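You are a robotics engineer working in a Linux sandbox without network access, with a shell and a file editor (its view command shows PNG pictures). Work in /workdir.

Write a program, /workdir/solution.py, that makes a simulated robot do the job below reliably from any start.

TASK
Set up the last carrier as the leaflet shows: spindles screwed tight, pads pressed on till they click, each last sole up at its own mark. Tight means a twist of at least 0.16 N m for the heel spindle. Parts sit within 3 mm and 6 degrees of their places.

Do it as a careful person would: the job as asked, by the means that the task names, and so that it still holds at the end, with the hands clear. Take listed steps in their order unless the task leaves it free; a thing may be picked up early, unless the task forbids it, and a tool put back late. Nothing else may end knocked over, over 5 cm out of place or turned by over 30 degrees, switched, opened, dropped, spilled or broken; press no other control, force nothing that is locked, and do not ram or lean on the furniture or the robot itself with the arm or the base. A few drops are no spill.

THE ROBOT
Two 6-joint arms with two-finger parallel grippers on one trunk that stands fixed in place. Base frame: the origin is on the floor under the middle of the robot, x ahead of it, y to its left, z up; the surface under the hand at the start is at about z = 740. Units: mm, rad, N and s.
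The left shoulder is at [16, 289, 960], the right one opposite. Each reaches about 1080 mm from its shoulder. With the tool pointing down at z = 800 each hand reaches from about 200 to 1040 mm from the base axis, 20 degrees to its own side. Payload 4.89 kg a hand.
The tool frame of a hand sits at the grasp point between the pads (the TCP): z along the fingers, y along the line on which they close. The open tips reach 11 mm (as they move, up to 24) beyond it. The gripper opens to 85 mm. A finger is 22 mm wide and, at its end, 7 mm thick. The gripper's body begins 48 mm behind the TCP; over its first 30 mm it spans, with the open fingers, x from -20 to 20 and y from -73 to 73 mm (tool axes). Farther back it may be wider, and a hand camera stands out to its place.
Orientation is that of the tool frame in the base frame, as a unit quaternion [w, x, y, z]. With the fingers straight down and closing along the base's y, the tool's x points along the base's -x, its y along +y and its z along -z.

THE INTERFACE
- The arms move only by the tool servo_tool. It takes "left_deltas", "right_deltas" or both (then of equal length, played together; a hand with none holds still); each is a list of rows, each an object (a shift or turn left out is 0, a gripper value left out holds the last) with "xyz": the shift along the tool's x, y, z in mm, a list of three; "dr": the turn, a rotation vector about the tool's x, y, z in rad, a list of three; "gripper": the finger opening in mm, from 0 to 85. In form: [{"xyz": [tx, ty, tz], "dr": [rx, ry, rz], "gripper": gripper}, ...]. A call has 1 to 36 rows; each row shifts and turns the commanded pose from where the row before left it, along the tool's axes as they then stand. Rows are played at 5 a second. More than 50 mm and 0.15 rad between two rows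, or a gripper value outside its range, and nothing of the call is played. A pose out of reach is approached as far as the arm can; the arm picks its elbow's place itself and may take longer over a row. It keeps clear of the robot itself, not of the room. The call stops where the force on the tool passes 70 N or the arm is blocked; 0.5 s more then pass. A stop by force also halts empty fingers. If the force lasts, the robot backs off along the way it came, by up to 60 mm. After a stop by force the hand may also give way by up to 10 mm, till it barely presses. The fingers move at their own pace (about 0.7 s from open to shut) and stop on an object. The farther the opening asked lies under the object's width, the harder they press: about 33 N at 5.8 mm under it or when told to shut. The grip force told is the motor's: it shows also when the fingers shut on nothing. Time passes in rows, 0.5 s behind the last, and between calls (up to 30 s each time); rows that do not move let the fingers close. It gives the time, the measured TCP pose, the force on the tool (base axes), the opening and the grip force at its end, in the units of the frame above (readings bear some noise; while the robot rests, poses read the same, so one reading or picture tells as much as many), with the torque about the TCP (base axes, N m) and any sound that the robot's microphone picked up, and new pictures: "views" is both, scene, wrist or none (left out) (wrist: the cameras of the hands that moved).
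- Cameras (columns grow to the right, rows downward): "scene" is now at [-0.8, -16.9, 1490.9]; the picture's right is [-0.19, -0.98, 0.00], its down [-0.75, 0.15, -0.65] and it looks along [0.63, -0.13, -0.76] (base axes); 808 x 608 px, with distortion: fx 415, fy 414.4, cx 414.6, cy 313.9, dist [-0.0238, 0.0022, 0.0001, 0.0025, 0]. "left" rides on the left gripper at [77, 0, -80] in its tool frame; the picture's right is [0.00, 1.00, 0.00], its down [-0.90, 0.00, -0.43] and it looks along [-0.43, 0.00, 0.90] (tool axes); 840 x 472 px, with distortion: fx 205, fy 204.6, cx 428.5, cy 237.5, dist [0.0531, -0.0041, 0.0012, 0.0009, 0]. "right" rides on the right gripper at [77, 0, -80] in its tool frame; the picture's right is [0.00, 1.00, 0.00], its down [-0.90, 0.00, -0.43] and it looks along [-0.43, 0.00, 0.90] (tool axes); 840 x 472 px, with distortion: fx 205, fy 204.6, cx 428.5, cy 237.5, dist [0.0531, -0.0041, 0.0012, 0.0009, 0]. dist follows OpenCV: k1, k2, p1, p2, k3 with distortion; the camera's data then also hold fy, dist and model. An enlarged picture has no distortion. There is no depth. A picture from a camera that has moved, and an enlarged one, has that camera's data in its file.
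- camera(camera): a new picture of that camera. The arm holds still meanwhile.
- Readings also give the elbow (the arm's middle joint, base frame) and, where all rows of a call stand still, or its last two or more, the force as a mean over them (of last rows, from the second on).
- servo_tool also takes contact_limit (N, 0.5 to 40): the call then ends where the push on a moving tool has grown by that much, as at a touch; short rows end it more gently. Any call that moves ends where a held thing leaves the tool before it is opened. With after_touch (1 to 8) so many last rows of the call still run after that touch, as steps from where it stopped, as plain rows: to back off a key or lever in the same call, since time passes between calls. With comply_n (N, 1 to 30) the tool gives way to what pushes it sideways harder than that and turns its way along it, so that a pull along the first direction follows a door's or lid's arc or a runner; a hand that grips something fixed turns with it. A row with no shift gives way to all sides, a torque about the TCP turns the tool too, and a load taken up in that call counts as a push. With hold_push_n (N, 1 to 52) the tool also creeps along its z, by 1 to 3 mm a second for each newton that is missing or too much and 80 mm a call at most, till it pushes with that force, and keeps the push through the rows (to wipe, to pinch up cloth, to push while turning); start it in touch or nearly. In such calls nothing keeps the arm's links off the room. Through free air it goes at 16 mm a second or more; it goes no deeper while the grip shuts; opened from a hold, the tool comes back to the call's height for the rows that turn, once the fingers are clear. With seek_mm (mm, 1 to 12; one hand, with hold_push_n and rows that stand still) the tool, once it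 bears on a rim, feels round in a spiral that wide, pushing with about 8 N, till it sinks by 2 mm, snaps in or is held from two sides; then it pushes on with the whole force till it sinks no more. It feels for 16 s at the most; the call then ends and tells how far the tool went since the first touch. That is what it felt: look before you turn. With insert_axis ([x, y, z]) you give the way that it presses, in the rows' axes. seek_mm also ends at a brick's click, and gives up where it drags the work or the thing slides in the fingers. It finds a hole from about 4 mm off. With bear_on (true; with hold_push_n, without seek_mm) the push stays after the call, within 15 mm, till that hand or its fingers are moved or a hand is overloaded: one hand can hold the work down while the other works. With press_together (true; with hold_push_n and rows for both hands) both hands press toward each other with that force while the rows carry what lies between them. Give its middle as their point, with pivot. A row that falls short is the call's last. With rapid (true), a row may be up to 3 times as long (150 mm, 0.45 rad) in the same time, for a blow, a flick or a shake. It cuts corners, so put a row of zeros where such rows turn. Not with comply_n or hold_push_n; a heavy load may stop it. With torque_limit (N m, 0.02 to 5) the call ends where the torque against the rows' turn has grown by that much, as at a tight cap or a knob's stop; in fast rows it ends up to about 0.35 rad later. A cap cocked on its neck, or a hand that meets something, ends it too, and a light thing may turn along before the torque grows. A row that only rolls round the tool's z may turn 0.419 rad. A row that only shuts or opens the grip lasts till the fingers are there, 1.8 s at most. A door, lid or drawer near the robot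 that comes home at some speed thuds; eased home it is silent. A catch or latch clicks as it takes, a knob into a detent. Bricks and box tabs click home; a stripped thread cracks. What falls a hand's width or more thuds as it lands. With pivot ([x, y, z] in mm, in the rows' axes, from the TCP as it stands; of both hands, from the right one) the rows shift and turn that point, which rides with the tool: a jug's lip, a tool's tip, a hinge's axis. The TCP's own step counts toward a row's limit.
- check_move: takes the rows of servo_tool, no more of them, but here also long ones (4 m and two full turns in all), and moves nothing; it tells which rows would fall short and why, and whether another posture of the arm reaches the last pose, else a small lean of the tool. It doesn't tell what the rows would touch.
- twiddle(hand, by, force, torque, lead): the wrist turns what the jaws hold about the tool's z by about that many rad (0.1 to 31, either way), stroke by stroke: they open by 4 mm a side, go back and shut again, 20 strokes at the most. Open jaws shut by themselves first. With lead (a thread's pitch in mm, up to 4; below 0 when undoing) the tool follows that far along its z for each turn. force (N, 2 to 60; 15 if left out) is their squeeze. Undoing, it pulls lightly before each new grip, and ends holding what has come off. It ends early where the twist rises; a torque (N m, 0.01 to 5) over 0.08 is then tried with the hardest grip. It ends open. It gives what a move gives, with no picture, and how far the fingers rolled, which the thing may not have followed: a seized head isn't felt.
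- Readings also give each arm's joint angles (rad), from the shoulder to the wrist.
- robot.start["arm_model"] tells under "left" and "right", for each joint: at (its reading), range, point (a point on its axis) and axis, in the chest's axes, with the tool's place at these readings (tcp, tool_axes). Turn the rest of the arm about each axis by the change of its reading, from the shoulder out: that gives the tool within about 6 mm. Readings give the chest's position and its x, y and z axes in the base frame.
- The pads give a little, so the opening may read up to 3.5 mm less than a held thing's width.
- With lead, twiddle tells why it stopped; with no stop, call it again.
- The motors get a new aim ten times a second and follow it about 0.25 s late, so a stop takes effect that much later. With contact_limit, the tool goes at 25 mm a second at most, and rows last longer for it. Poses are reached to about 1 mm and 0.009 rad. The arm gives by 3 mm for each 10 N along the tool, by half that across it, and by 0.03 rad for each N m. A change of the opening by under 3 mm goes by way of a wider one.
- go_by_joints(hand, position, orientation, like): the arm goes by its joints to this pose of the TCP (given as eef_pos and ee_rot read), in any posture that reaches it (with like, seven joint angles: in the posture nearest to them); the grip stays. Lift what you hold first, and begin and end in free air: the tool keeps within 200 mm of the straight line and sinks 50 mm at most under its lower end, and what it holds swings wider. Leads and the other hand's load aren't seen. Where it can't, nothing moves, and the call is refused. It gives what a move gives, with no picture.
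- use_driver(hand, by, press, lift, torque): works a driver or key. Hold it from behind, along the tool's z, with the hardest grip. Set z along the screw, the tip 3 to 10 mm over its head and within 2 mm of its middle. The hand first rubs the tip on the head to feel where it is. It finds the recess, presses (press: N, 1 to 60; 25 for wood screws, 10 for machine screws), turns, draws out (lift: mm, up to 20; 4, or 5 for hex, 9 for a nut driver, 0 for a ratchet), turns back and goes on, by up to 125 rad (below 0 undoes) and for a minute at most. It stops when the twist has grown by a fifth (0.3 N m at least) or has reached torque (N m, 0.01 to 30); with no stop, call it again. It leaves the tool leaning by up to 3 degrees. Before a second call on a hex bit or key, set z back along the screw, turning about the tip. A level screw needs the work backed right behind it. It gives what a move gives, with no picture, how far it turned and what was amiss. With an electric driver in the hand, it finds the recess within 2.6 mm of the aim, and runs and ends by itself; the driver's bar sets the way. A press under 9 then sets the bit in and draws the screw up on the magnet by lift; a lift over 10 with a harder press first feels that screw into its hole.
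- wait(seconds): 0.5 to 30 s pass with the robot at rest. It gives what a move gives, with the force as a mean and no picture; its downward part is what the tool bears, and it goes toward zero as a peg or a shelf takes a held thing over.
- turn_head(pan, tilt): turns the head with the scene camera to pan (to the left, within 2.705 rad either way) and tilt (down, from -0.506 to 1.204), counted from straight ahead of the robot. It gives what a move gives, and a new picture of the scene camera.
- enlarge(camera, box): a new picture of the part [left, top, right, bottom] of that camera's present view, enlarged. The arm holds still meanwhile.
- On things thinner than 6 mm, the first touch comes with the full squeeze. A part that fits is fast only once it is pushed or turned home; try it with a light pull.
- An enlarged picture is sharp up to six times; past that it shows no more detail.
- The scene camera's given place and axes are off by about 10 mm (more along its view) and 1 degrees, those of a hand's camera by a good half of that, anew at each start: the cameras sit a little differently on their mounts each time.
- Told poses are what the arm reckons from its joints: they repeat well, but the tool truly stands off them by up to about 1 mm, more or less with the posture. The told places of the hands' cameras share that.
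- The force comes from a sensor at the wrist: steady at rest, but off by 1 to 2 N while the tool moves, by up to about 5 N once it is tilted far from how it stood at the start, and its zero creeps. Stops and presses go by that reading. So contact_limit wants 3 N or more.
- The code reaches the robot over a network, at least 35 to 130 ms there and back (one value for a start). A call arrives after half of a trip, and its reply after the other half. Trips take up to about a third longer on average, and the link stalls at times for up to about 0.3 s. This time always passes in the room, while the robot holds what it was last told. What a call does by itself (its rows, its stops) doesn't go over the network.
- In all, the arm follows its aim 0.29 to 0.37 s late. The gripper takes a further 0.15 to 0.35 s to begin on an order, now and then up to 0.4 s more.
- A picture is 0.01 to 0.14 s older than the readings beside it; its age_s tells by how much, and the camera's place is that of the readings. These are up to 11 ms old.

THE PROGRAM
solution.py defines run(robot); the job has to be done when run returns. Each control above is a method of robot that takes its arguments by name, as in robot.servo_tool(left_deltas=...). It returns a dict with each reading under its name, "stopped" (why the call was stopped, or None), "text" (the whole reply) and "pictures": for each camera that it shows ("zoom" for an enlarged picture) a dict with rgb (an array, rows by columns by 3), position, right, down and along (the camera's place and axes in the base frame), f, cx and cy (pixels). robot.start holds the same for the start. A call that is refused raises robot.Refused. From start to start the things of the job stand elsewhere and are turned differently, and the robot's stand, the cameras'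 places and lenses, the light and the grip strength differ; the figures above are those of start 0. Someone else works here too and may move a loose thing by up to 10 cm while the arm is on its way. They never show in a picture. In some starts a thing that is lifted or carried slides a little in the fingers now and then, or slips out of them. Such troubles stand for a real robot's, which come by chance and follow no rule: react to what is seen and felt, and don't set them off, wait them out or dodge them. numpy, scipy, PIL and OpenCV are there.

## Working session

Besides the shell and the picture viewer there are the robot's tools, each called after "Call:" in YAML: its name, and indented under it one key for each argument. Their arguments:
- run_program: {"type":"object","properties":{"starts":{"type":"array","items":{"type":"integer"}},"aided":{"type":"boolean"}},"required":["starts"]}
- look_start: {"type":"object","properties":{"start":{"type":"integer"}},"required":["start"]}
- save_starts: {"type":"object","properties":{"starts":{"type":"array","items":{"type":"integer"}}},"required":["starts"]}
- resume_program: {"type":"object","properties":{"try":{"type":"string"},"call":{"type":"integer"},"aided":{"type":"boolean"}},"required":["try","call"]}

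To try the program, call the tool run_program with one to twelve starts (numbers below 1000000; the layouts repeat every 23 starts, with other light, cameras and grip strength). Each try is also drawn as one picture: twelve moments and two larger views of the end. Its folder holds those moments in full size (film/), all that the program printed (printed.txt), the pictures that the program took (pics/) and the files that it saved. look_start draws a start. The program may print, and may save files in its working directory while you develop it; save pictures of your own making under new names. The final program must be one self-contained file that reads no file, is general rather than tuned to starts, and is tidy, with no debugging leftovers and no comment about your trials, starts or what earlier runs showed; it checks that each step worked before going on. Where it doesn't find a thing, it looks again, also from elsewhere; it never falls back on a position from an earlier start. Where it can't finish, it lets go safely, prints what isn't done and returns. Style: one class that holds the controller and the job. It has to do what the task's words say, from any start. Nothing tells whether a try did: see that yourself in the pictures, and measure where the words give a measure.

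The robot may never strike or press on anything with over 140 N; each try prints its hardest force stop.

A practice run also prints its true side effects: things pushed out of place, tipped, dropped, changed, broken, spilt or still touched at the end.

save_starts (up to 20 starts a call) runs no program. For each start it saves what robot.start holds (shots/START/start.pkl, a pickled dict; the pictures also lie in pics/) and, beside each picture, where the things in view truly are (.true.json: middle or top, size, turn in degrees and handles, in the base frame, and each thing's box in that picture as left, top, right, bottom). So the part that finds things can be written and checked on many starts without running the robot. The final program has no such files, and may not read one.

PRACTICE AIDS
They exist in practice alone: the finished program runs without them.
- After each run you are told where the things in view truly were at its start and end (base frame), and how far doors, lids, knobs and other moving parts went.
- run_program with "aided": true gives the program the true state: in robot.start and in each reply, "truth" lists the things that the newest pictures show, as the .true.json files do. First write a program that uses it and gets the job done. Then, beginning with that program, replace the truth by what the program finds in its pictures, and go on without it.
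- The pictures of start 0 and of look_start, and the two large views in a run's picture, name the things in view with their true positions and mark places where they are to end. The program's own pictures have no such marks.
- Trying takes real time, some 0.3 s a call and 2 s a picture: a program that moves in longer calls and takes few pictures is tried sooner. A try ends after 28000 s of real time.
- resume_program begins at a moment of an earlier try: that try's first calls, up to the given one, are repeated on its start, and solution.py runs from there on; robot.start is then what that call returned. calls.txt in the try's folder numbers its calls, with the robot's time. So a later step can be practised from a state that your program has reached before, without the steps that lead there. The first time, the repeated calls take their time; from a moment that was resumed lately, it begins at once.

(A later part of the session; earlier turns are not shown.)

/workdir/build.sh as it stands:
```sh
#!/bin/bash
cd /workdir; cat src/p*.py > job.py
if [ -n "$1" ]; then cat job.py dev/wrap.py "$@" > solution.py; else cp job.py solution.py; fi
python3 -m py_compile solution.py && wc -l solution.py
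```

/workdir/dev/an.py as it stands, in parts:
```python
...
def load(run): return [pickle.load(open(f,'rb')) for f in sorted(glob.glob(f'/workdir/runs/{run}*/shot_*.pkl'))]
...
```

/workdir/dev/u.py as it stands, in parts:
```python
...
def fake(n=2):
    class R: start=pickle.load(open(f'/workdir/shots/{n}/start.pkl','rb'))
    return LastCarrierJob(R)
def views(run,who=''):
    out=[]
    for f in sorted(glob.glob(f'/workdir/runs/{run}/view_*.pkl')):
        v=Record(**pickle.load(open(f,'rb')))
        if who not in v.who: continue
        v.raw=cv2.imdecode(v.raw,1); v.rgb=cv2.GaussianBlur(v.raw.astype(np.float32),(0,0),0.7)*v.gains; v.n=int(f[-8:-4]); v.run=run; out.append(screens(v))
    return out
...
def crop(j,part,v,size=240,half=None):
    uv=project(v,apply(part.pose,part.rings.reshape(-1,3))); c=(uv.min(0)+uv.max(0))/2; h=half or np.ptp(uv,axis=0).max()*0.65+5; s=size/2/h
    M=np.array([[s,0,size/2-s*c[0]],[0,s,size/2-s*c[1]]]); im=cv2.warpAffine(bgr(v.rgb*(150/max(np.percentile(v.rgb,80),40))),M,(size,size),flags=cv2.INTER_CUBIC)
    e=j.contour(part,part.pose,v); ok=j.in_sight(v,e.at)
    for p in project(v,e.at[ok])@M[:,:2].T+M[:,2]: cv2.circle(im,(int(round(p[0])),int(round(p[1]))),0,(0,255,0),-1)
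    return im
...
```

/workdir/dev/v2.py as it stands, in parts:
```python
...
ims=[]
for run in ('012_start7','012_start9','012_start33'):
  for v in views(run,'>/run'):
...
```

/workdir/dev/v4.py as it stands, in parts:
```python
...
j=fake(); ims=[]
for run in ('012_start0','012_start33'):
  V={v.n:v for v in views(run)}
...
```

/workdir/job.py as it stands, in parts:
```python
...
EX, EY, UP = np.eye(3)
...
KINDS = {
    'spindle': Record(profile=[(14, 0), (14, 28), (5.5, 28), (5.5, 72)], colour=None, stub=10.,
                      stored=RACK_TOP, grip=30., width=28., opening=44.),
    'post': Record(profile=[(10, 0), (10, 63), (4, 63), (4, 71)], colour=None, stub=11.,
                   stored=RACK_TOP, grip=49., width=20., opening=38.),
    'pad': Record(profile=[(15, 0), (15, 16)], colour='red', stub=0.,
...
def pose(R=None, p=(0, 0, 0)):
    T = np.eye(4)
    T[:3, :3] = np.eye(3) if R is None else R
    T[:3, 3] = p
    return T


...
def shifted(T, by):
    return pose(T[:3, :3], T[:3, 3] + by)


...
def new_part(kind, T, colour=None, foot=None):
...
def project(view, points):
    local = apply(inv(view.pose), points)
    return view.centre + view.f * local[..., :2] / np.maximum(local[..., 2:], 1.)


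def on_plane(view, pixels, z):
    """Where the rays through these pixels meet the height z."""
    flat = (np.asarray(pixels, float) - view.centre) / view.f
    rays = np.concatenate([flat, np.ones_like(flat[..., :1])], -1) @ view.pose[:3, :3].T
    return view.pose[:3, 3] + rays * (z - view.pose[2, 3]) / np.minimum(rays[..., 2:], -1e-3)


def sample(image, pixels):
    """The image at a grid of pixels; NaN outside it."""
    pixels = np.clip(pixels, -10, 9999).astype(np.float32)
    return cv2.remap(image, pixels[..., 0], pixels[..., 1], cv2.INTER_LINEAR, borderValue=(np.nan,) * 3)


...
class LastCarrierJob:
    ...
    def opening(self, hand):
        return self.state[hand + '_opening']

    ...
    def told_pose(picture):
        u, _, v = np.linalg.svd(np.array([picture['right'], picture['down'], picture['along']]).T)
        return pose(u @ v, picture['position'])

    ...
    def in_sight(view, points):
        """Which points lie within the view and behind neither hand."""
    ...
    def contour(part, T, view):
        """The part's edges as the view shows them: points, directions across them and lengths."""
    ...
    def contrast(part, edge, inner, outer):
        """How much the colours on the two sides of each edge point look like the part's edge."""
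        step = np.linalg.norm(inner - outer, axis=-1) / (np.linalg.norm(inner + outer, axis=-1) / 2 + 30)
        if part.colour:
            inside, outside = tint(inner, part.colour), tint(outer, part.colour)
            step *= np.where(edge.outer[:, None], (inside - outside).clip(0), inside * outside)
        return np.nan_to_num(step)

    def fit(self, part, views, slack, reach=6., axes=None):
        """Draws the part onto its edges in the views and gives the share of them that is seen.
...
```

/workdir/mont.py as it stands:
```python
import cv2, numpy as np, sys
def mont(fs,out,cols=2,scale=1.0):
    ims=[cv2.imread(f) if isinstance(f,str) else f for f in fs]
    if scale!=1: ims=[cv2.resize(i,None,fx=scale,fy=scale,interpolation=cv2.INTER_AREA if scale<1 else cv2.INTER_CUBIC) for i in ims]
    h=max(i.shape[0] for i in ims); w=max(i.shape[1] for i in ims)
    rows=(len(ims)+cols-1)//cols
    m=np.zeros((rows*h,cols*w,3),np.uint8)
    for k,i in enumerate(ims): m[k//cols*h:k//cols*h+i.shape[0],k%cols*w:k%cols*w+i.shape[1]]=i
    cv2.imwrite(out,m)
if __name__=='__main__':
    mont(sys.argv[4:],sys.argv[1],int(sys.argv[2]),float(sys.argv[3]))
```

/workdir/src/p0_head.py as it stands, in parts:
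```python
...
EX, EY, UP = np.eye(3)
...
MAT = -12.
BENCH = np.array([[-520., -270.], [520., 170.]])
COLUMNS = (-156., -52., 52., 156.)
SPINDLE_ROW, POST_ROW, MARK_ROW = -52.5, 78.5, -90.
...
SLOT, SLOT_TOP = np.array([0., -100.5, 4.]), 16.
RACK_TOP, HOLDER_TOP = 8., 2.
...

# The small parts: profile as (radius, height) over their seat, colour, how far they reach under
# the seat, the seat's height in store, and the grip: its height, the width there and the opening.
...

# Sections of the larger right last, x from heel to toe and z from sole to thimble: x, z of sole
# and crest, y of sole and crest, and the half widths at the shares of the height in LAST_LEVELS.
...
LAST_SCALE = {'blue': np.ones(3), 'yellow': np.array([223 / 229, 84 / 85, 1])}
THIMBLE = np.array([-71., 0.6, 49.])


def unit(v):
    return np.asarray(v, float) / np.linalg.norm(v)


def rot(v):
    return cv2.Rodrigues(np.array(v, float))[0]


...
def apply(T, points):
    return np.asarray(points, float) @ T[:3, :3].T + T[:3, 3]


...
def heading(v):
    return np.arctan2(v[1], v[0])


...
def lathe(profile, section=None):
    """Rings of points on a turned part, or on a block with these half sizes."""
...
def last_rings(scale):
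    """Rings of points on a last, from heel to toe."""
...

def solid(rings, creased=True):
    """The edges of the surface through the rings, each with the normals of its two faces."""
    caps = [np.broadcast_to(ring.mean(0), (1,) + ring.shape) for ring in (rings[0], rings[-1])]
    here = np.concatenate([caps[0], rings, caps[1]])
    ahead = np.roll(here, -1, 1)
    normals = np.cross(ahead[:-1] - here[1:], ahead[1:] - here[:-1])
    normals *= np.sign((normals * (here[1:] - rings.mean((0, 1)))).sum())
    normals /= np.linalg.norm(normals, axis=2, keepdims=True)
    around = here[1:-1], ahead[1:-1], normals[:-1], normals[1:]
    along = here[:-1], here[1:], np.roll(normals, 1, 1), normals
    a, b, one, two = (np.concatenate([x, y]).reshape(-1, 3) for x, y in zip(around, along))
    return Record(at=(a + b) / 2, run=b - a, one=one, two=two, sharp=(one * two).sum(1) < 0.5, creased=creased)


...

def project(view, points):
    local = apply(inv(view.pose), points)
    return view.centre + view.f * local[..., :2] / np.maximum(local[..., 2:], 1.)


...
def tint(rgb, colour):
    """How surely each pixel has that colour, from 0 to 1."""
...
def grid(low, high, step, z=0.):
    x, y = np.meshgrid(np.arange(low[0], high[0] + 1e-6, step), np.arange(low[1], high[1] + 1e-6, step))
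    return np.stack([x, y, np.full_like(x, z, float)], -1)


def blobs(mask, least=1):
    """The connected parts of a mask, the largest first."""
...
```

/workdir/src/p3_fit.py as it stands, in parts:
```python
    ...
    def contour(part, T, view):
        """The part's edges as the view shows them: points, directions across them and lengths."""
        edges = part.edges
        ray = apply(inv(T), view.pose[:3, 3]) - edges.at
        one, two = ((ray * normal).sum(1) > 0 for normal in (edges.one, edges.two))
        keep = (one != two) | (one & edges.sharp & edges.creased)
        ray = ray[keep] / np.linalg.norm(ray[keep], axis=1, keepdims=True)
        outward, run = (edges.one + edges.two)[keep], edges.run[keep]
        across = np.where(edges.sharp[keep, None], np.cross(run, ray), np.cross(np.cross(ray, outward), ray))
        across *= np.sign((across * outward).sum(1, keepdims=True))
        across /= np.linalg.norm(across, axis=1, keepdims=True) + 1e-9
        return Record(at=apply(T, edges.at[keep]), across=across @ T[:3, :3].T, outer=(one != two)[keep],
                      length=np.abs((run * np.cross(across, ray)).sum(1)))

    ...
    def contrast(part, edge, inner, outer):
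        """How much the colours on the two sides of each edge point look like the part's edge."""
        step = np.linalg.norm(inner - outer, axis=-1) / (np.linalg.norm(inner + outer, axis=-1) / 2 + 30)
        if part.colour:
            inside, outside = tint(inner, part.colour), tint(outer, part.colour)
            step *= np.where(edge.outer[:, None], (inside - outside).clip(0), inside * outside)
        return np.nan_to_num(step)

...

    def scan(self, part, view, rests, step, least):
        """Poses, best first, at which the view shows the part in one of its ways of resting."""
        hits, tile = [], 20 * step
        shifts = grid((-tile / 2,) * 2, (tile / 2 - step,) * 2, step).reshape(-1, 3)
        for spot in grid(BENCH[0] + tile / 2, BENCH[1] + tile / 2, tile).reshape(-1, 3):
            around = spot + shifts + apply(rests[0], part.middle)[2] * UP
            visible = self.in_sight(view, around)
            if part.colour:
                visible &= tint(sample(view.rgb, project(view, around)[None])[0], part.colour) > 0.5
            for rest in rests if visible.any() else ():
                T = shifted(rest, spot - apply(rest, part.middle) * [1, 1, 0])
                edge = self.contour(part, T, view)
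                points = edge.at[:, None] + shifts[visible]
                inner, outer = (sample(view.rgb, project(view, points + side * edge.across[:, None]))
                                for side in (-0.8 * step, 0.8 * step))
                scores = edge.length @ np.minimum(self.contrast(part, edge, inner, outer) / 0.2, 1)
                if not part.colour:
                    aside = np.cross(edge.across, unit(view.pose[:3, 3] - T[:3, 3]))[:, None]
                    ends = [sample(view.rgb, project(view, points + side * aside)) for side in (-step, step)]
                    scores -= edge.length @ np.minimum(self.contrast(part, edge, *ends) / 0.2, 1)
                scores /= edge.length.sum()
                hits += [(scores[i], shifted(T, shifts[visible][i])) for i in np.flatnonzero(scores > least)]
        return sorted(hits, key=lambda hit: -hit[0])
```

View /tmp/a.png

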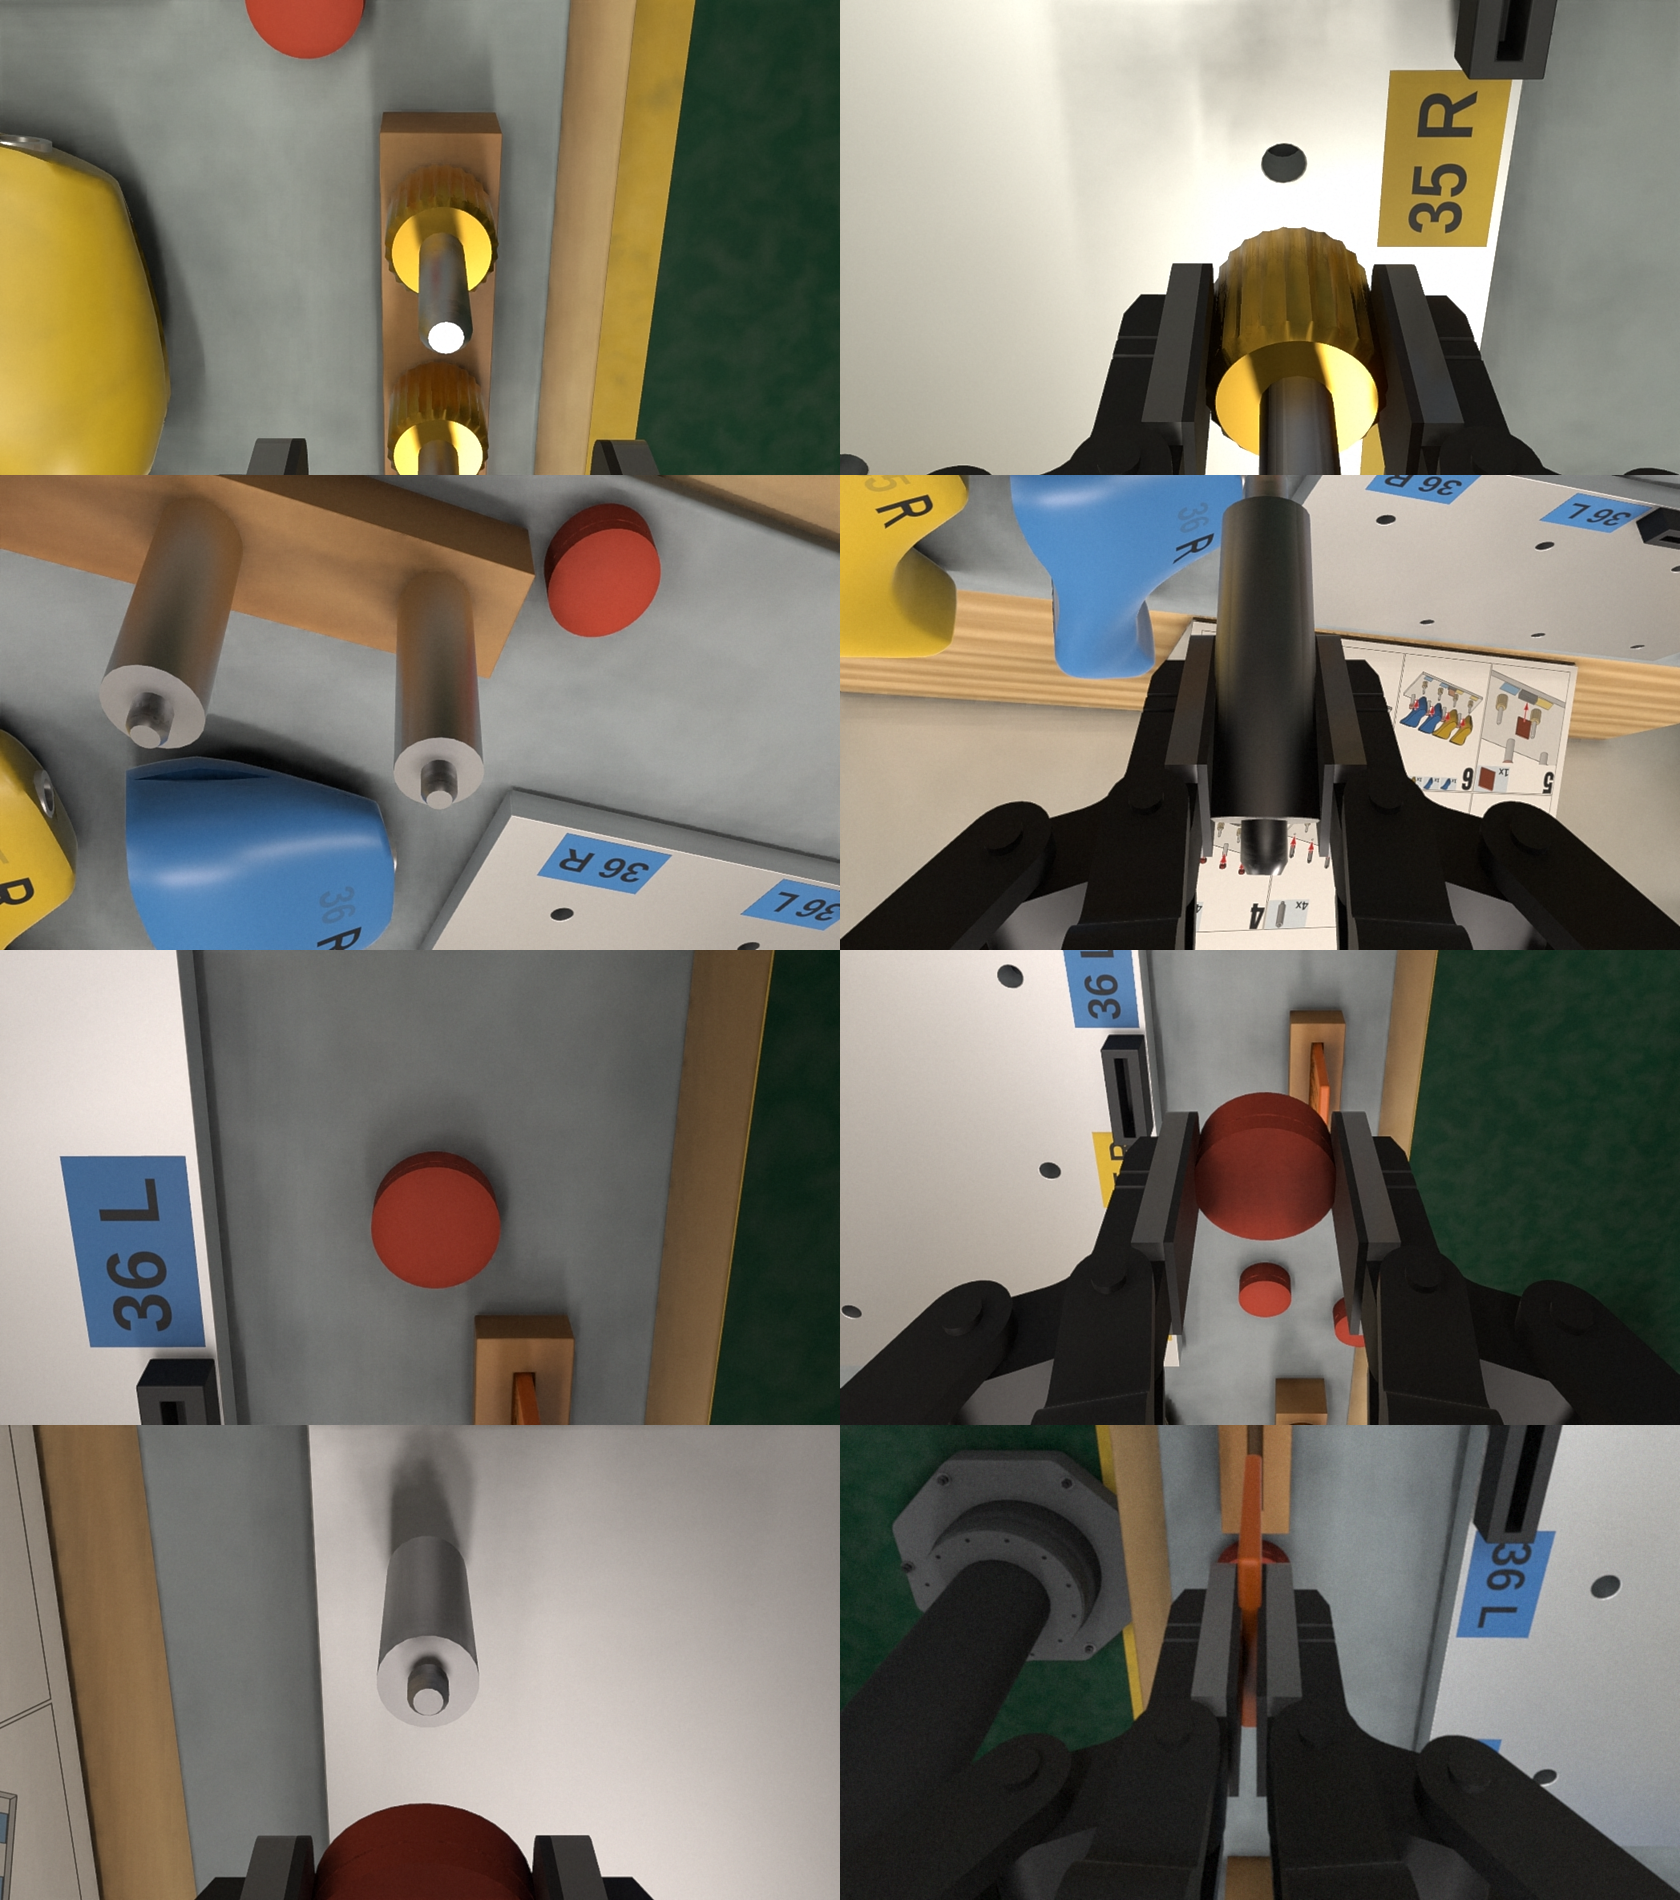

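```bash
cd /workdir/dev; cat > v5.py <<'EOF'
from u import *
import job
from scipy.optimize import minimize
j=fake()
def V(r,n):
    d=pickle.load(open(f'/workdir/runs/009_start{r}/shot_{n:03d}.pkl','rb')); p=d['pic']
    v=Record(pose=shifted(j.told_pose(p),-761*UP),f=p['f'],centre=np.array([p['cx'],p['cy']]),rgb=cv2.GaussianBlur(p['rgb'].astype(np.float32),(0,0),0.7),screens=[],d=d); return v
def init(v,uv,z,top): return pose(p=on_plane(v,uv,z+top)-top*UP)
def mk(kind,prof,T):
    job.KINDS[kind].profile=prof; return new_part(kind,T)
def energy(p,v):
    e=j.contour(p,p.pose,v); px=np.linalg.norm(p.pose[:3,3]-v.pose[:3,3])/v.f; ok=j.in_sight(v,e.at)
    a,b=(sample(v.rgb,project(v,e.at[:,None]+s*e.across[:,None])) for s in (-1.2*px,1.2*px))
    return (e.length*ok)@np.tanh(j.contrast(p,e,a,b)[:,0]/0.4)
cases={'spindle':([(V(8,4),(446,337),8,72)],lambda x:[(x[6],0),(14,2),(14,28-x[0]),(x[1],x[5]),(x[2],x[5]),(x[2],72-x[3]),(x[4],72)],[2,12.3,5,3,3,28,13]),
 'post':([(V(2,4),(439,324),8,71),(V(2,4),(146,260),8,71),(V(2,12),(428,276),0,71)],lambda x:[(10,0),(10,x[3]),(x[0],x[3]),(x[0],71-x[1]),(x[2],71)],[3.6,1.5,2.5,63]),
 'pad':([(V(2,9),(435,280),-12,16),(V(2,4),(602,103),-12,16)],lambda x:[(x[0],0),(x[0],x[1]),(15,x[1]+.5),(15,16)],[14.3,7]),
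 'hole':([(V(8,5),(444,162),0,0)],lambda x:[(x[0],-.1),(x[0],0)],[5.])}
ims=[]
for kind,(obs,f,x0) in cases.items():
    parts=[]
    for v,uv,z,top in obs:
        p=mk(kind,f(x0),init(v,uv,z,top)); j.fit(p,[v],[5,5,3 if kind!='hole' else .01,.01,.01,.001],2.5); parts.append(p)
    x=np.array(x0,float)
    for it in range(3):
        for k in range(len(x)):
            c=[]
            for d in np.arange(-.8,.81,.2):
                y=x.copy(); y[k]+=d; c.append((sum(energy(mk(kind,f(y),p.pose),o[0]) for p,o in zip(parts,obs)),d))
            x[k]+=max(c)[1]
        parts=[mk(kind,f(x),p.pose) for p in parts]; q=[j.fit(p,[o[0]],[5,5,3 if kind!='hole' else .01,.01,.01,.001],1.5) for p,o in zip(parts,obs)]
    print(kind,x,q,[p.pose[2,3] for p in parts]); ims+=[crop(j,p,o[0],450) for p,o in zip(parts,obs)]
mont(ims,'/tmp/a.png',4)
EOF
python3 v5.py
```

```text
spindle [ 2.  12.3  5.4  2.8  3.8 29.4 14.8] [np.float64(0.6605932531623417)] [np.float64(1.5600288049296296)]
post [ 4.   0.7  2.7 63. ] [np.float64(0.8845063781768301), np.float64(0.8853692521148734), np.float64(0.85268081043055)] [np.float64(9.256715271539889), np.float64(9.442020719411062), np.float64(-0.5477318825722506)]
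pad [14.7  6.6] [np.float64(0.7734394279748101), np.float64(0.6651609313467177)] [np.float64(-14.127598102154993), np.float64(-7.502208601613268)]
hole [5.4] [np.float64(0.9999999789292092)] [np.float64(-1.260031954656432e-05)]
```

View /tmp/a.png

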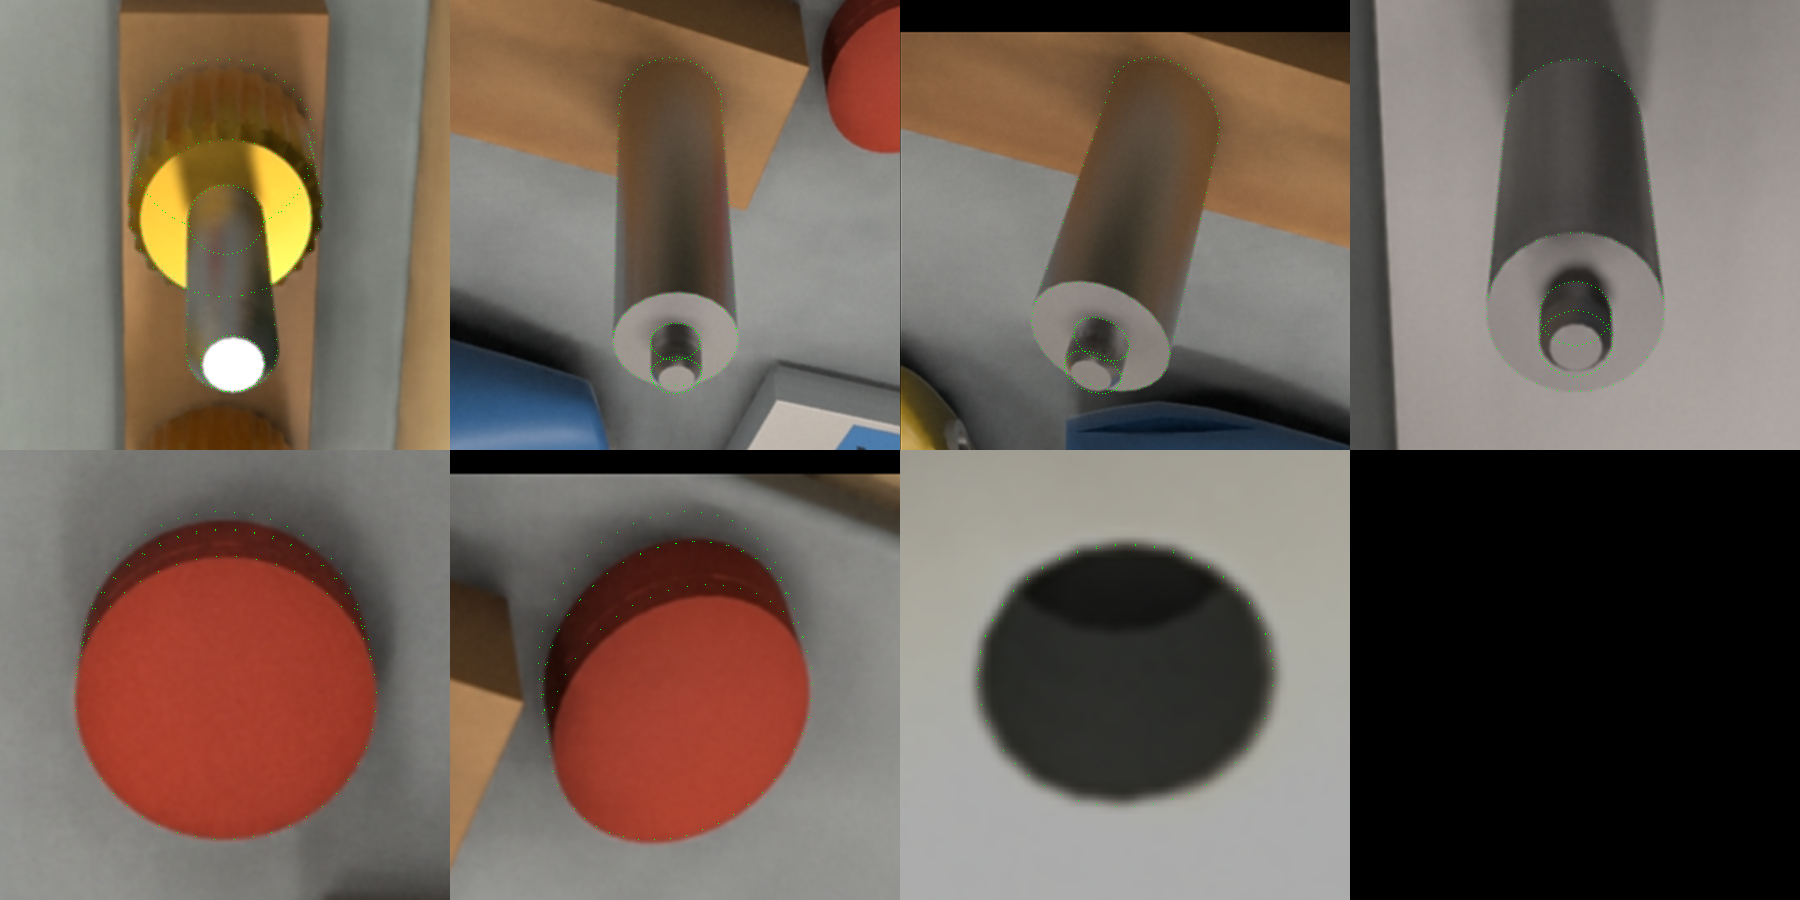

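```bash
cd /workdir; python3 - <<'EOF'
s=open('src/p0_head.py').read()
a=s.index("# The small parts: profile"); b=s.index("# Sections of the larger")
s=s[:a]+'''# The small parts: profile as (radius, height) over their seat, colour and its least share, how far
# they reach under the seat, the seat's height in store, and the grip's height, width and opening.
KINDS = {
    'spindle': Record(profile=[(12.3, 0), (14, 2), (14, 26), (12.3, 28), (5.4, 28), (5.4, 69), (3.7, 72)],
                      colour='yellow', share=0.12, stub=10., stored=RACK_TOP, grip=30., width=28., opening=44.),
    'post': Record(profile=[(10, 0), (10, 63), (4, 63), (4, 69.5), (2.7, 71)],
                   colour=None, stub=11., stored=RACK_TOP, grip=49., width=20., opening=38.),
    'pad': Record(profile=[(15, 3.5), (15, 16)],
                  colour='red', share=0.7, stub=0., stored=MAT, grip=27., width=30., opening=46.),
    'tag': Record(profile=[(1, 0), (1, 34)], section=(20, 2),
                  colour='orange', share=0.35, stub=12., stored=HOLDER_TOP, grip=40., width=4., opening=26.),
    'hole': Record(profile=[(5.4, -0.1), (5.4, 0)], colour=None),
    'slot': Record(profile=[(1, 0), (1, SLOT_TOP)], section=(25, 7), colour=None)}

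'''+s[b:]
s=s.replace("THIMBLE = np.array([-71., 0.6, 49.])","THIMBLE = np.array([-71., 0.6, 49.])\nLYING_HEIGHT, LYING_PITCH, LYING_ROLL = 30.4, 0.112, 0.21")
a=s.index("def solid("); b=s.index("def project(view")
s=s[:a]+'''def edges_of(rings):
    """The edges of the surface through the rings, each with the normals of its two faces."""
    caps = [np.broadcast_to(ring.mean(0), (1,) + ring.shape) for ring in (rings[0], rings[-1])]
    here = np.concatenate([caps[0], rings, caps[1]])
    ahead = np.roll(here, -1, 1)
    normals = np.cross(ahead[:-1] - here[1:], ahead[1:] - here[:-1])
    normals *= np.sign((normals * (here[1:] - rings.mean((0, 1)))).sum())
    normals /= np.linalg.norm(normals, axis=2, keepdims=True)
    around = here[1:-1], ahead[1:-1], normals[:-1], normals[1:], here[2:]
    along = here[:-1], here[1:], np.roll(normals, 1, 1), normals, ahead[1:]
    a, b, one, two, beyond = (np.concatenate([x, y]).reshape(-1, 3) for x, y in zip(around, along))
    sharp = (one * two).sum(1) < np.where(np.maximum(one[:, 2], two[:, 2]) > 0.999, 0.9, 0.5)
    keep = ~sharp | ((one * (beyond - a)).sum(1) < 0)
    return Record(at=(a + b)[keep] / 2, run=(b - a)[keep], one=one[keep], two=two[keep], sharp=sharp[keep])


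def new_part(kind, T, colour=None, foot=None):
    if kind == 'last':
        size = LAST_SCALE[colour] * [1, 1 if foot == 'R' else -1, 1]
        rings = last_rings(size)
        part = Record(colour=colour, share=0.45, foot=foot, thimble=THIMBLE * size, stub=0.)
    else:
        part = Record(**vars(KINDS[kind]))
        rings = lathe(part.profile, getattr(part, 'section', None))
    vars(part).update(kind=kind, pose=T, rings=rings, edges=edges_of(rings), placed=False,
                      middle=(rings.min((0, 1)) + rings.max((0, 1))) / 2)
    return part


def lying(p, yaw, side):
    """A last on the mat with its toe toward yaw and its thimble to the left (1) or right (-1)."""
    R = rot(yaw * UP) @ rot(-LYING_PITCH * EY) @ rot(-side * (np.pi / 2 + LYING_ROLL) * EX)
    return pose(R, [p[0], p[1], MAT + LYING_HEIGHT])


'''+s[b:]
open('src/p0_head.py','w').write(s)
s=open('src/p3_fit.py').read()
s=s.replace("keep = (one != two) | (one & edges.sharp & edges.creased)","keep = (one != two) | (one & edges.sharp & (part.kind != 'last'))")
s=s.replace("""        if part.colour:
            inside, outside""","""        if part.kind in ('pad', 'last'):
            inside, outside""")
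a=s.index("    def scan(")
s=s[:a]+'''    def has_colour(self, part, view):
        if not part.colour:
            return True
        hull = cv2.convexHull(project(view, apply(part.pose, part.rings.reshape(-1, 3))).astype(np.int32))
        inside = cv2.fillConvexPoly(np.zeros(view.rgb.shape[:2], np.uint8), hull, 1) > 0
        return inside.any() and tint(view.rgb[inside], part.colour).mean() > part.share

    def scan(self, part, view, rests, step):
        """Poses, the likeliest first, at which the view may show the part in one of its ways of resting."""
        hits, tile = [], 20 * step
        shifts = grid((-tile / 2,) * 2, (tile / 2 - step,) * 2, step).reshape(-1, 3)
        near = cv2.blur(tint(view.rgb, part.colour), (25, 25)) if part.colour else None
        for spot in grid(BENCH[0] + tile / 2, BENCH[1] + tile / 2, tile).reshape(-1, 3):
            around = spot + shifts + apply(rests[0], part.middle)[2] * UP
            visible = self.in_sight(view, around)
            if part.colour:
                visible &= sample(near, project(view, around)[None])[0] > part.share / 3
            for rest in rests if visible.any() else ():
                T = shifted(rest, spot - apply(rest, part.middle) * [1, 1, 0])
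                edge = self.contour(part, T, view)
                points = edge.at[:, None] + shifts[visible]
                length = edge.length * self.in_sight(view, edge.at + shifts[visible].mean(0))

                def score(direction):
                    sides = (sample(view.rgb, project(view, points + side * direction[:, None]))
                             for side in (-0.8 * step, 0.8 * step))
                    return length @ np.minimum(self.contrast(part, edge, *sides) / 0.2, 1) / edge.length.sum()

                scores = score(edge.across) - score(np.cross(edge.across, unit(view.pose[:3, 3] - T[:3, 3])))
                hits += [(scores[i], shifted(T, shifts[visible][i])) for i in np.flatnonzero(scores > 0.2)]
        return [T for _, T in sorted(hits, key=lambda hit: -hit[0])]

    @staticmethod
    def letter(view, points):
        """'L' or 'R' for the letter in the middle of a patch of points half a mm apart, or None."""
        grey = sample(view.rgb.max(2), project(view, points))
        if np.isnan(grey).any():
            return None
        for blob in blobs(grey < 0.6 * np.percentile(grey, 70), 60):
            x, y, w, h = blob.box
            if min(x, y) > 0 and x + w < grey.shape[1] and y + h < grey.shape[0]:
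                sides = cv2.minAreaRect(np.argwhere(blob.labels == blob.index).astype(np.float32))[1]
                if 20 < max(sides) < 50 and min(sides) > 0.5 * max(sides):
                    return 'R' if blob.area > 0.53 * (sides[0] + 1) * (sides[1] + 1) else 'L'
        return None
'''
open('src/p3_fit.py','w').write(s)
EOF
./build.sh; cat > dev/v3.py <<'EOF'
from u import *
import time
j=fake(); ims=[]
def ink(v,pts):
    g=sample(v.rgb.max(2),project(v,pts))
    if np.isnan(g).any(): return 'nan',g
    o=[]
    for b in blobs(g<0.6*np.percentile(g,70),60):
        x,y,w,h=b.box
        if min(x,y)>0 and x+w<g.shape[1] and y+h<g.shape[0]:
            s=cv2.minAreaRect(np.argwhere(b.labels==b.index).astype(np.float32))[1]; o.append(f'{max(s):.0f}x{min(s):.0f}:{b.area/(s[0]+1)/(s[1]+1):.2f}')
    return ' '.join(o),g
for run in ('012_start0','012_start9','012_start33'):
  for v in views(run,'>/run')[:6]:
    line=[]; t=time.time()
    for kind,col,foot in (('spindle',0,0),('pad',0,0),('tag',0,0),('last','yellow','L'),('last','yellow','R'),('last','blue','L'),('last','blue','R')):
        p=new_part(kind,np.eye(4),col,foot)
        if kind=='last': rests=[lying([0,0],a,1 if foot=='R' else -1) for a in np.arange(24)*np.pi/12]
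        else: rests=[pose(rot(a*UP),p.stored*UP) for a in ((0,) if kind!='tag' else np.arange(0,3.1,0.26))]
        hits=j.scan(p,v,rests,8. if col else 2.); keep=[]
        for T in hits:
            if all(np.linalg.norm(T[:2,3]-K[:2,3])>(60 if col else 15) for K in keep): keep.append(T)
            if len(keep)>5: break
        out=[]
        for T in keep:
            p.pose=T; q=j.fit(p,[v],[15,15,.5,.02,.02,.2] if col else [5,5,.3,.003,.003,.1 if kind=='tag' else .001],16 if col else 3)
            if j.has_colour(p,v):
                out.append(f'{q:.2f}({p.pose[0,3]:.1f},{p.pose[1,3]:.1f})')
                if col and q>0.6:
                    out.append(f'{np.degrees(heading(p.pose[:,0])):.1f}'); G=grid((-60,0),(-15,45),.5); pts=apply(p.pose,np.stack([G[...,0],0*G[...,0]+(-18 if foot=='R' else 18),G[...,1]],-1)); s,g=ink(v,pts); out.append(s); ims.append(np.repeat(np.nan_to_num(g)[...,None],3,2).astype(np.uint8))
        if out: line.append(f'{kind}{col or ""}{foot or ""} '+' '.join(out))
    print(run[9:],v.n,f'{time.time()-t:.1f}s',' | '.join(line))
  for v in views(run)[1:]:
    o=[]
    for x in COLUMNS:
        s,g=ink(v,grid((x+1,MARK_ROW-12),(x+23,MARK_ROW+12),.5)); o.append(s)
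        if v.n==13: ims.append(np.repeat(np.nan_to_num(g)[...,None],3,2).astype(np.uint8))
    if run[-1]=='9': print(v.n,o)
mont(ims,'/tmp/a.png',12,1.5)
EOF
cd dev; python3 v3.py
```

```text
743 solution.py
0 19 3.6s spindle 0.68(-380.4,-181.5) 0.83(-440.4,-181.3) 0.77(-260.5,-181.4) 0.72(-320.5,-181.4) 0.39(-93.5,-109.4) | pad 0.98(-124.0,-204.4) 0.95(-209.0,-203.4) | lastyellowR 0.38(-319.2,2.7) | lastblueL 0.89(-410.0,4.9) 81.4  0.29(-376.0,-55.7) | lastblueR 0.54(-442.5,4.0) 0.26(-478.6,-54.3)
0 21 4.1s spindle 0.83(-380.1,-181.3) 0.73(-320.3,-181.3) 0.62(-260.2,-181.3) 0.85(-439.9,-181.3) | lastyellowL 0.91(-280.8,6.2) 81.7 37x24:0.35 0.16(-241.7,-40.5) | lastyellowR 0.35(-310.9,0.6) 0.12(-333.2,-80.7) 0.13(-275.3,-91.9) | lastblueL 0.95(-410.4,5.2) 81.6 42x25:0.36 0.18(-376.4,-46.8) 0.13(-475.6,-69.5) | lastblueR 0.37(-447.6,2.2) 0.32(-479.0,-55.2) 0.27(-435.7,-98.4)
0 23 5.1s spindle 0.82(-260.1,-181.6) 0.80(-319.6,-181.6) 0.91(-379.4,-181.7) 0.66(-357.3,-190.2) 0.61(-238.4,-189.0) | pad 0.96(-206.0,-203.8) 0.95(-121.2,-204.6) 0.97(197.2,-156.4) 0.69(153.8,-224.3) | tag 0.94(-1.7,-182.4) | lastyellowL 0.88(-280.0,5.2) 81.2 44x24:0.35 0.16(-263.1,-81.4) 0.10(-348.2,-44.0) | lastyellowR 0.44(-319.9,2.4) 0.29(-302.2,-90.9) 0.19(-346.2,-50.0) 0.22(-234.0,-57.2) 0.30(-256.4,-10.1) | lastblueL 0.70(-408.1,4.0) 80.8 50x25:0.35 | lastblueR 0.27(-423.7,9.5) 0.30(-436.6,-97.8)
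0 38 4.4s pad 0.97(-118.6,-205.7) 0.92(198.9,-157.2) 0.86(158.1,-224.7) | tag 0.99(0.8,-183.2) | lastyellowL 0.27(422.5,10.1) 0.16(381.0,-67.9) | lastyellowR 0.71(407.4,4.3) 99.1 48x25:0.46 | lastblueL 0.59(314.3,2.7) 0.24(235.3,-61.5) 0.22(300.9,-103.0) 0.18(349.0,-65.7) | lastblueR 0.18(246.6,-74.3) 0.15(341.3,-25.4)
0 40 3.1s pad 0.95(202.3,-157.2) 0.79(162.9,-225.1) | lastblueL 0.46(318.0,1.0)
0 42 4.6s pad 0.95(202.8,-155.5) 0.59(162.0,-223.1) | lastyellowL 0.18(440.2,3.7) 0.27(445.6,-88.4) 0.23(360.7,-49.3) 0.25(418.7,66.1) | lastyellowR 0.94(409.9,5.4) 98.0 40x26:0.46 0.13(380.0,-76.7) 0.22(454.3,40.3) 0.30(433.3,-113.8) 0.08(469.0,-47.9) | lastblueL 0.23(227.9,-55.8) 0.23(315.3,-1.8) 0.24(347.2,-59.5) 0.16(272.0,36.4) 0.15(298.0,-99.8) | lastblueR 0.94(280.2,4.6) 98.1 34x26:0.39 0.21(242.6,-44.2)
9 19 3.4s spindle 0.74(-380.2,-182.0) 0.76(-260.5,-182.3) 0.74(-320.3,-182.2) 0.87(-440.3,-181.9) | pad 0.94(-182.4,-183.7) | lastblueL 0.78(-410.1,4.6) 81.5  | lastblueR 0.39(-441.5,3.0)
9 21 4.5s spindle 0.73(-320.1,-181.8) 0.62(-260.1,-182.0) 0.70(-380.0,-181.8) 0.79(-439.9,-181.7) 0.50(-82.5,-99.1) 0.43(-174.3,-99.4) | lastyellowL 0.93(-280.7,5.7) 81.7 35x23:0.36 0.16(-238.4,-72.7) 0.07(-302.2,-97.2) 0.31(-320.2,45.1) | lastyellowR 0.24(-315.7,-88.2) 0.32(-310.7,-0.0) 0.20(-228.7,-51.3) 0.27(-283.8,59.1) | lastblueL 0.97(-410.1,5.2) 82.3 41x24:0.35 0.24(-470.0,-17.1) 0.14(-374.9,-51.0) | lastblueR 0.27(-479.4,-55.2) 0.23(-428.2,9.7) 0.21(-371.5,-28.3) 0.26(-434.3,-98.5)
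9 23 4.7s spindle 0.80(-260.0,-181.8) 0.85(-319.8,-181.9) 0.93(-379.6,-182.0) 0.62(-357.6,-190.8) 0.68(-237.7,-189.6) | pad 0.93(88.0,-143.1) 0.94(-179.0,-183.5) 0.80(-22.2,-225.7) 0.66(158.4,-224.4) | tag 0.96(-1.5,-182.8) 0.58(-18.8,-182.7) 0.57(15.0,-183.0) | lastyellowL 0.17(-264.9,-82.6) 0.22(-253.9,-14.7) 0.17(-352.3,-46.3) | lastyellowR 0.54(-317.6,3.9) 0.32(-303.1,-92.8) 0.23(-239.5,-59.8) | lastblueL 0.68(-408.6,4.3) 80.5 49x25:0.34 | lastblueR 0.29(-416.5,11.4)
9 38 4.6s pad 0.96(90.6,-143.4) 0.95(-177.4,-183.9) 0.80(-17.3,-226.6) 0.96(162.2,-224.9) | tag 0.93(0.6,-183.2) 0.58(-16.3,-183.7) | lastyellowL 0.41(446.4,-88.3) 0.23(421.9,9.9) | lastyellowR 0.77(407.5,4.2) 99.5 49x26:0.50 | lastblueL 0.50(320.9,-3.7) 0.21(235.4,-61.8) 0.23(347.7,-53.6) 0.21(296.1,-103.9) | lastblueR 0.22(269.4,-89.9) 0.32(327.4,8.3) 0.18(248.5,-28.7) 0.19(355.6,-65.2)
9 40 3.1s pad 0.96(93.7,-143.7) 0.77(167.0,-225.0) | lastyellowL 0.26(468.4,-26.0) | lastyellowR 0.78(409.0,3.9) 98.9  | lastblueR 0.30(302.4,7.5)
9 42 4.4s pad 0.96(93.9,-141.8) 0.72(168.2,-222.3) | lastyellowL 0.17(439.1,2.9) 0.29(432.1,-94.4) 0.23(360.3,-49.1) 0.26(417.8,66.5) | lastyellowR 0.96(409.9,5.1) 98.1 41x27:0.49 0.14(379.2,-78.2) 0.18(453.5,39.6) 0.29(432.1,-114.0) 0.10(468.9,-46.3) | lastblueL 0.27(315.5,-2.2) 0.24(228.0,-56.2) 0.23(347.2,-60.1) | lastblueR 0.86(279.6,4.2) 98.5 37x26:0.45 0.16(241.8,-45.1) 0.20(334.2,-7.1)
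7 ['', '', '', 'nan']
9 ['27x13:0.28', '22x19:0.44', '27x13:0.30', '']
11 ['nan', '19x9:0.36 20x5:0.55', '', '']
13 ['', '', '', '']
19 ['22x4:0.77', '20x4:0.70', 'nan', 'nan']
21 ['28x14:0.31', 'nan', 'nan', 'nan']
23 ['22x4:0.64', '20x4:0.67 19x8:0.37', '', '']
26 ['', '', '', '']
28 ['', '24x13:0.33', '29x15:0.34', 'nan']
30 ['24x17:0.36', '23x20:0.53', '24x17:0.31', '23x19:0.53']
32 ['24x17:0.32', '22x20:0.54', '27x13:0.32', '']
38 ['30x15:0.34', '24x21:0.53', '27x13:0.33', '22x20:0.49']
40 ['nan', 'nan', '28x14:0.32', '22x20:0.52']
42 ['nan', 'nan', '28x14:0.29', '22x20:0.49']
44 ['', '', '', '']
33 19 3.3s spindle 0.72(-380.1,-182.4) 0.78(-320.2,-182.4) 0.74(-260.3,-182.6) 0.85(-440.1,-182.3) 0.40(-185.5,-110.9) | pad 0.94(-120.1,-197.7) 0.95(-75.9,-145.5) | lastyellowL 0.20(-311.2,10.5) | lastyellowR 0.51(-318.6,1.4) | lastblueL 0.80(-409.5,3.8) 81.2  0.13(-378.3,-80.3) | lastblueR 0.49(-443.2,2.1)
33 21 3.3s spindle 0.65(-260.2,-181.8) 0.84(-380.3,-181.5) 0.72(-320.1,-181.8) 0.88(-440.4,-181.6) | lastyellowL 1.00(-279.9,5.3) 81.2 38x24:0.33 0.11(-250.3,-69.3) | lastyellowR 0.31(-317.1,-86.6) | lastblueL 0.62(-417.1,6.8) 86.2  | lastblueR 0.28(-481.9,-40.9)
33 23 4.5s spindle 0.82(-319.9,-181.5) 0.86(-260.3,-181.5) 0.87(-379.9,-181.6) 0.61(-357.6,-190.2) | pad 0.96(127.7,-176.9) 0.95(-72.7,-144.5) 0.95(-117.1,-196.6) 0.96(176.1,-182.9) | tag 0.91(-1.4,-182.2) 0.58(-20.4,-181.8) | lastyellowL 0.21(-253.2,-16.7) 0.14(-250.5,-71.5) 0.13(-347.8,-45.3) | lastyellowR 0.54(-319.0,3.4) 0.28(-302.3,-92.6) 0.23(-239.2,-58.8) 0.24(-346.0,-49.7) | lastblueL 0.68(-408.7,4.5) 80.5 49x25:0.35 | lastblueR 0.28(-420.4,10.7)
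33 38 4.2s pad 0.97(-114.5,-197.7) 0.95(-69.9,-145.5) 0.94(178.3,-183.7) 0.95(130.1,-177.7) | tag 0.95(0.9,-183.1) | lastyellowL 0.24(422.0,9.6) 0.23(422.5,-69.2) | lastyellowR 0.74(407.0,4.0) 99.5 48x25:0.45 | lastblueL 0.59(313.7,2.8) 0.22(235.8,-61.6) 0.24(347.7,-51.6) 0.23(299.7,-102.2) | lastblueR 0.18(246.1,-74.4) 0.13(341.8,-27.0)
33 40 3.0s pad 0.95(181.6,-184.5) 0.94(133.2,-178.6) | lastblueL 0.40(316.9,-1.9)
33 42 4.3s pad 0.95(181.8,-182.6) 0.97(133.4,-176.7) | lastyellowL 0.20(439.8,3.4) 0.29(432.1,-94.6) 0.21(360.5,-49.4) 0.24(418.2,64.9) | lastyellowR 0.93(409.6,4.7) 98.1 39x26:0.47 0.21(453.9,39.5) 0.13(379.9,-77.6) 0.30(432.8,-114.4) 0.11(468.9,-47.6) | lastblueL 0.24(315.0,-2.3) 0.22(227.5,-56.5) 0.22(347.1,-59.7) | lastblueR 0.91(279.8,4.1) 98.2 31x28:0.41 0.17(334.4,-8.1) 0.17(241.7,-45.2)
```

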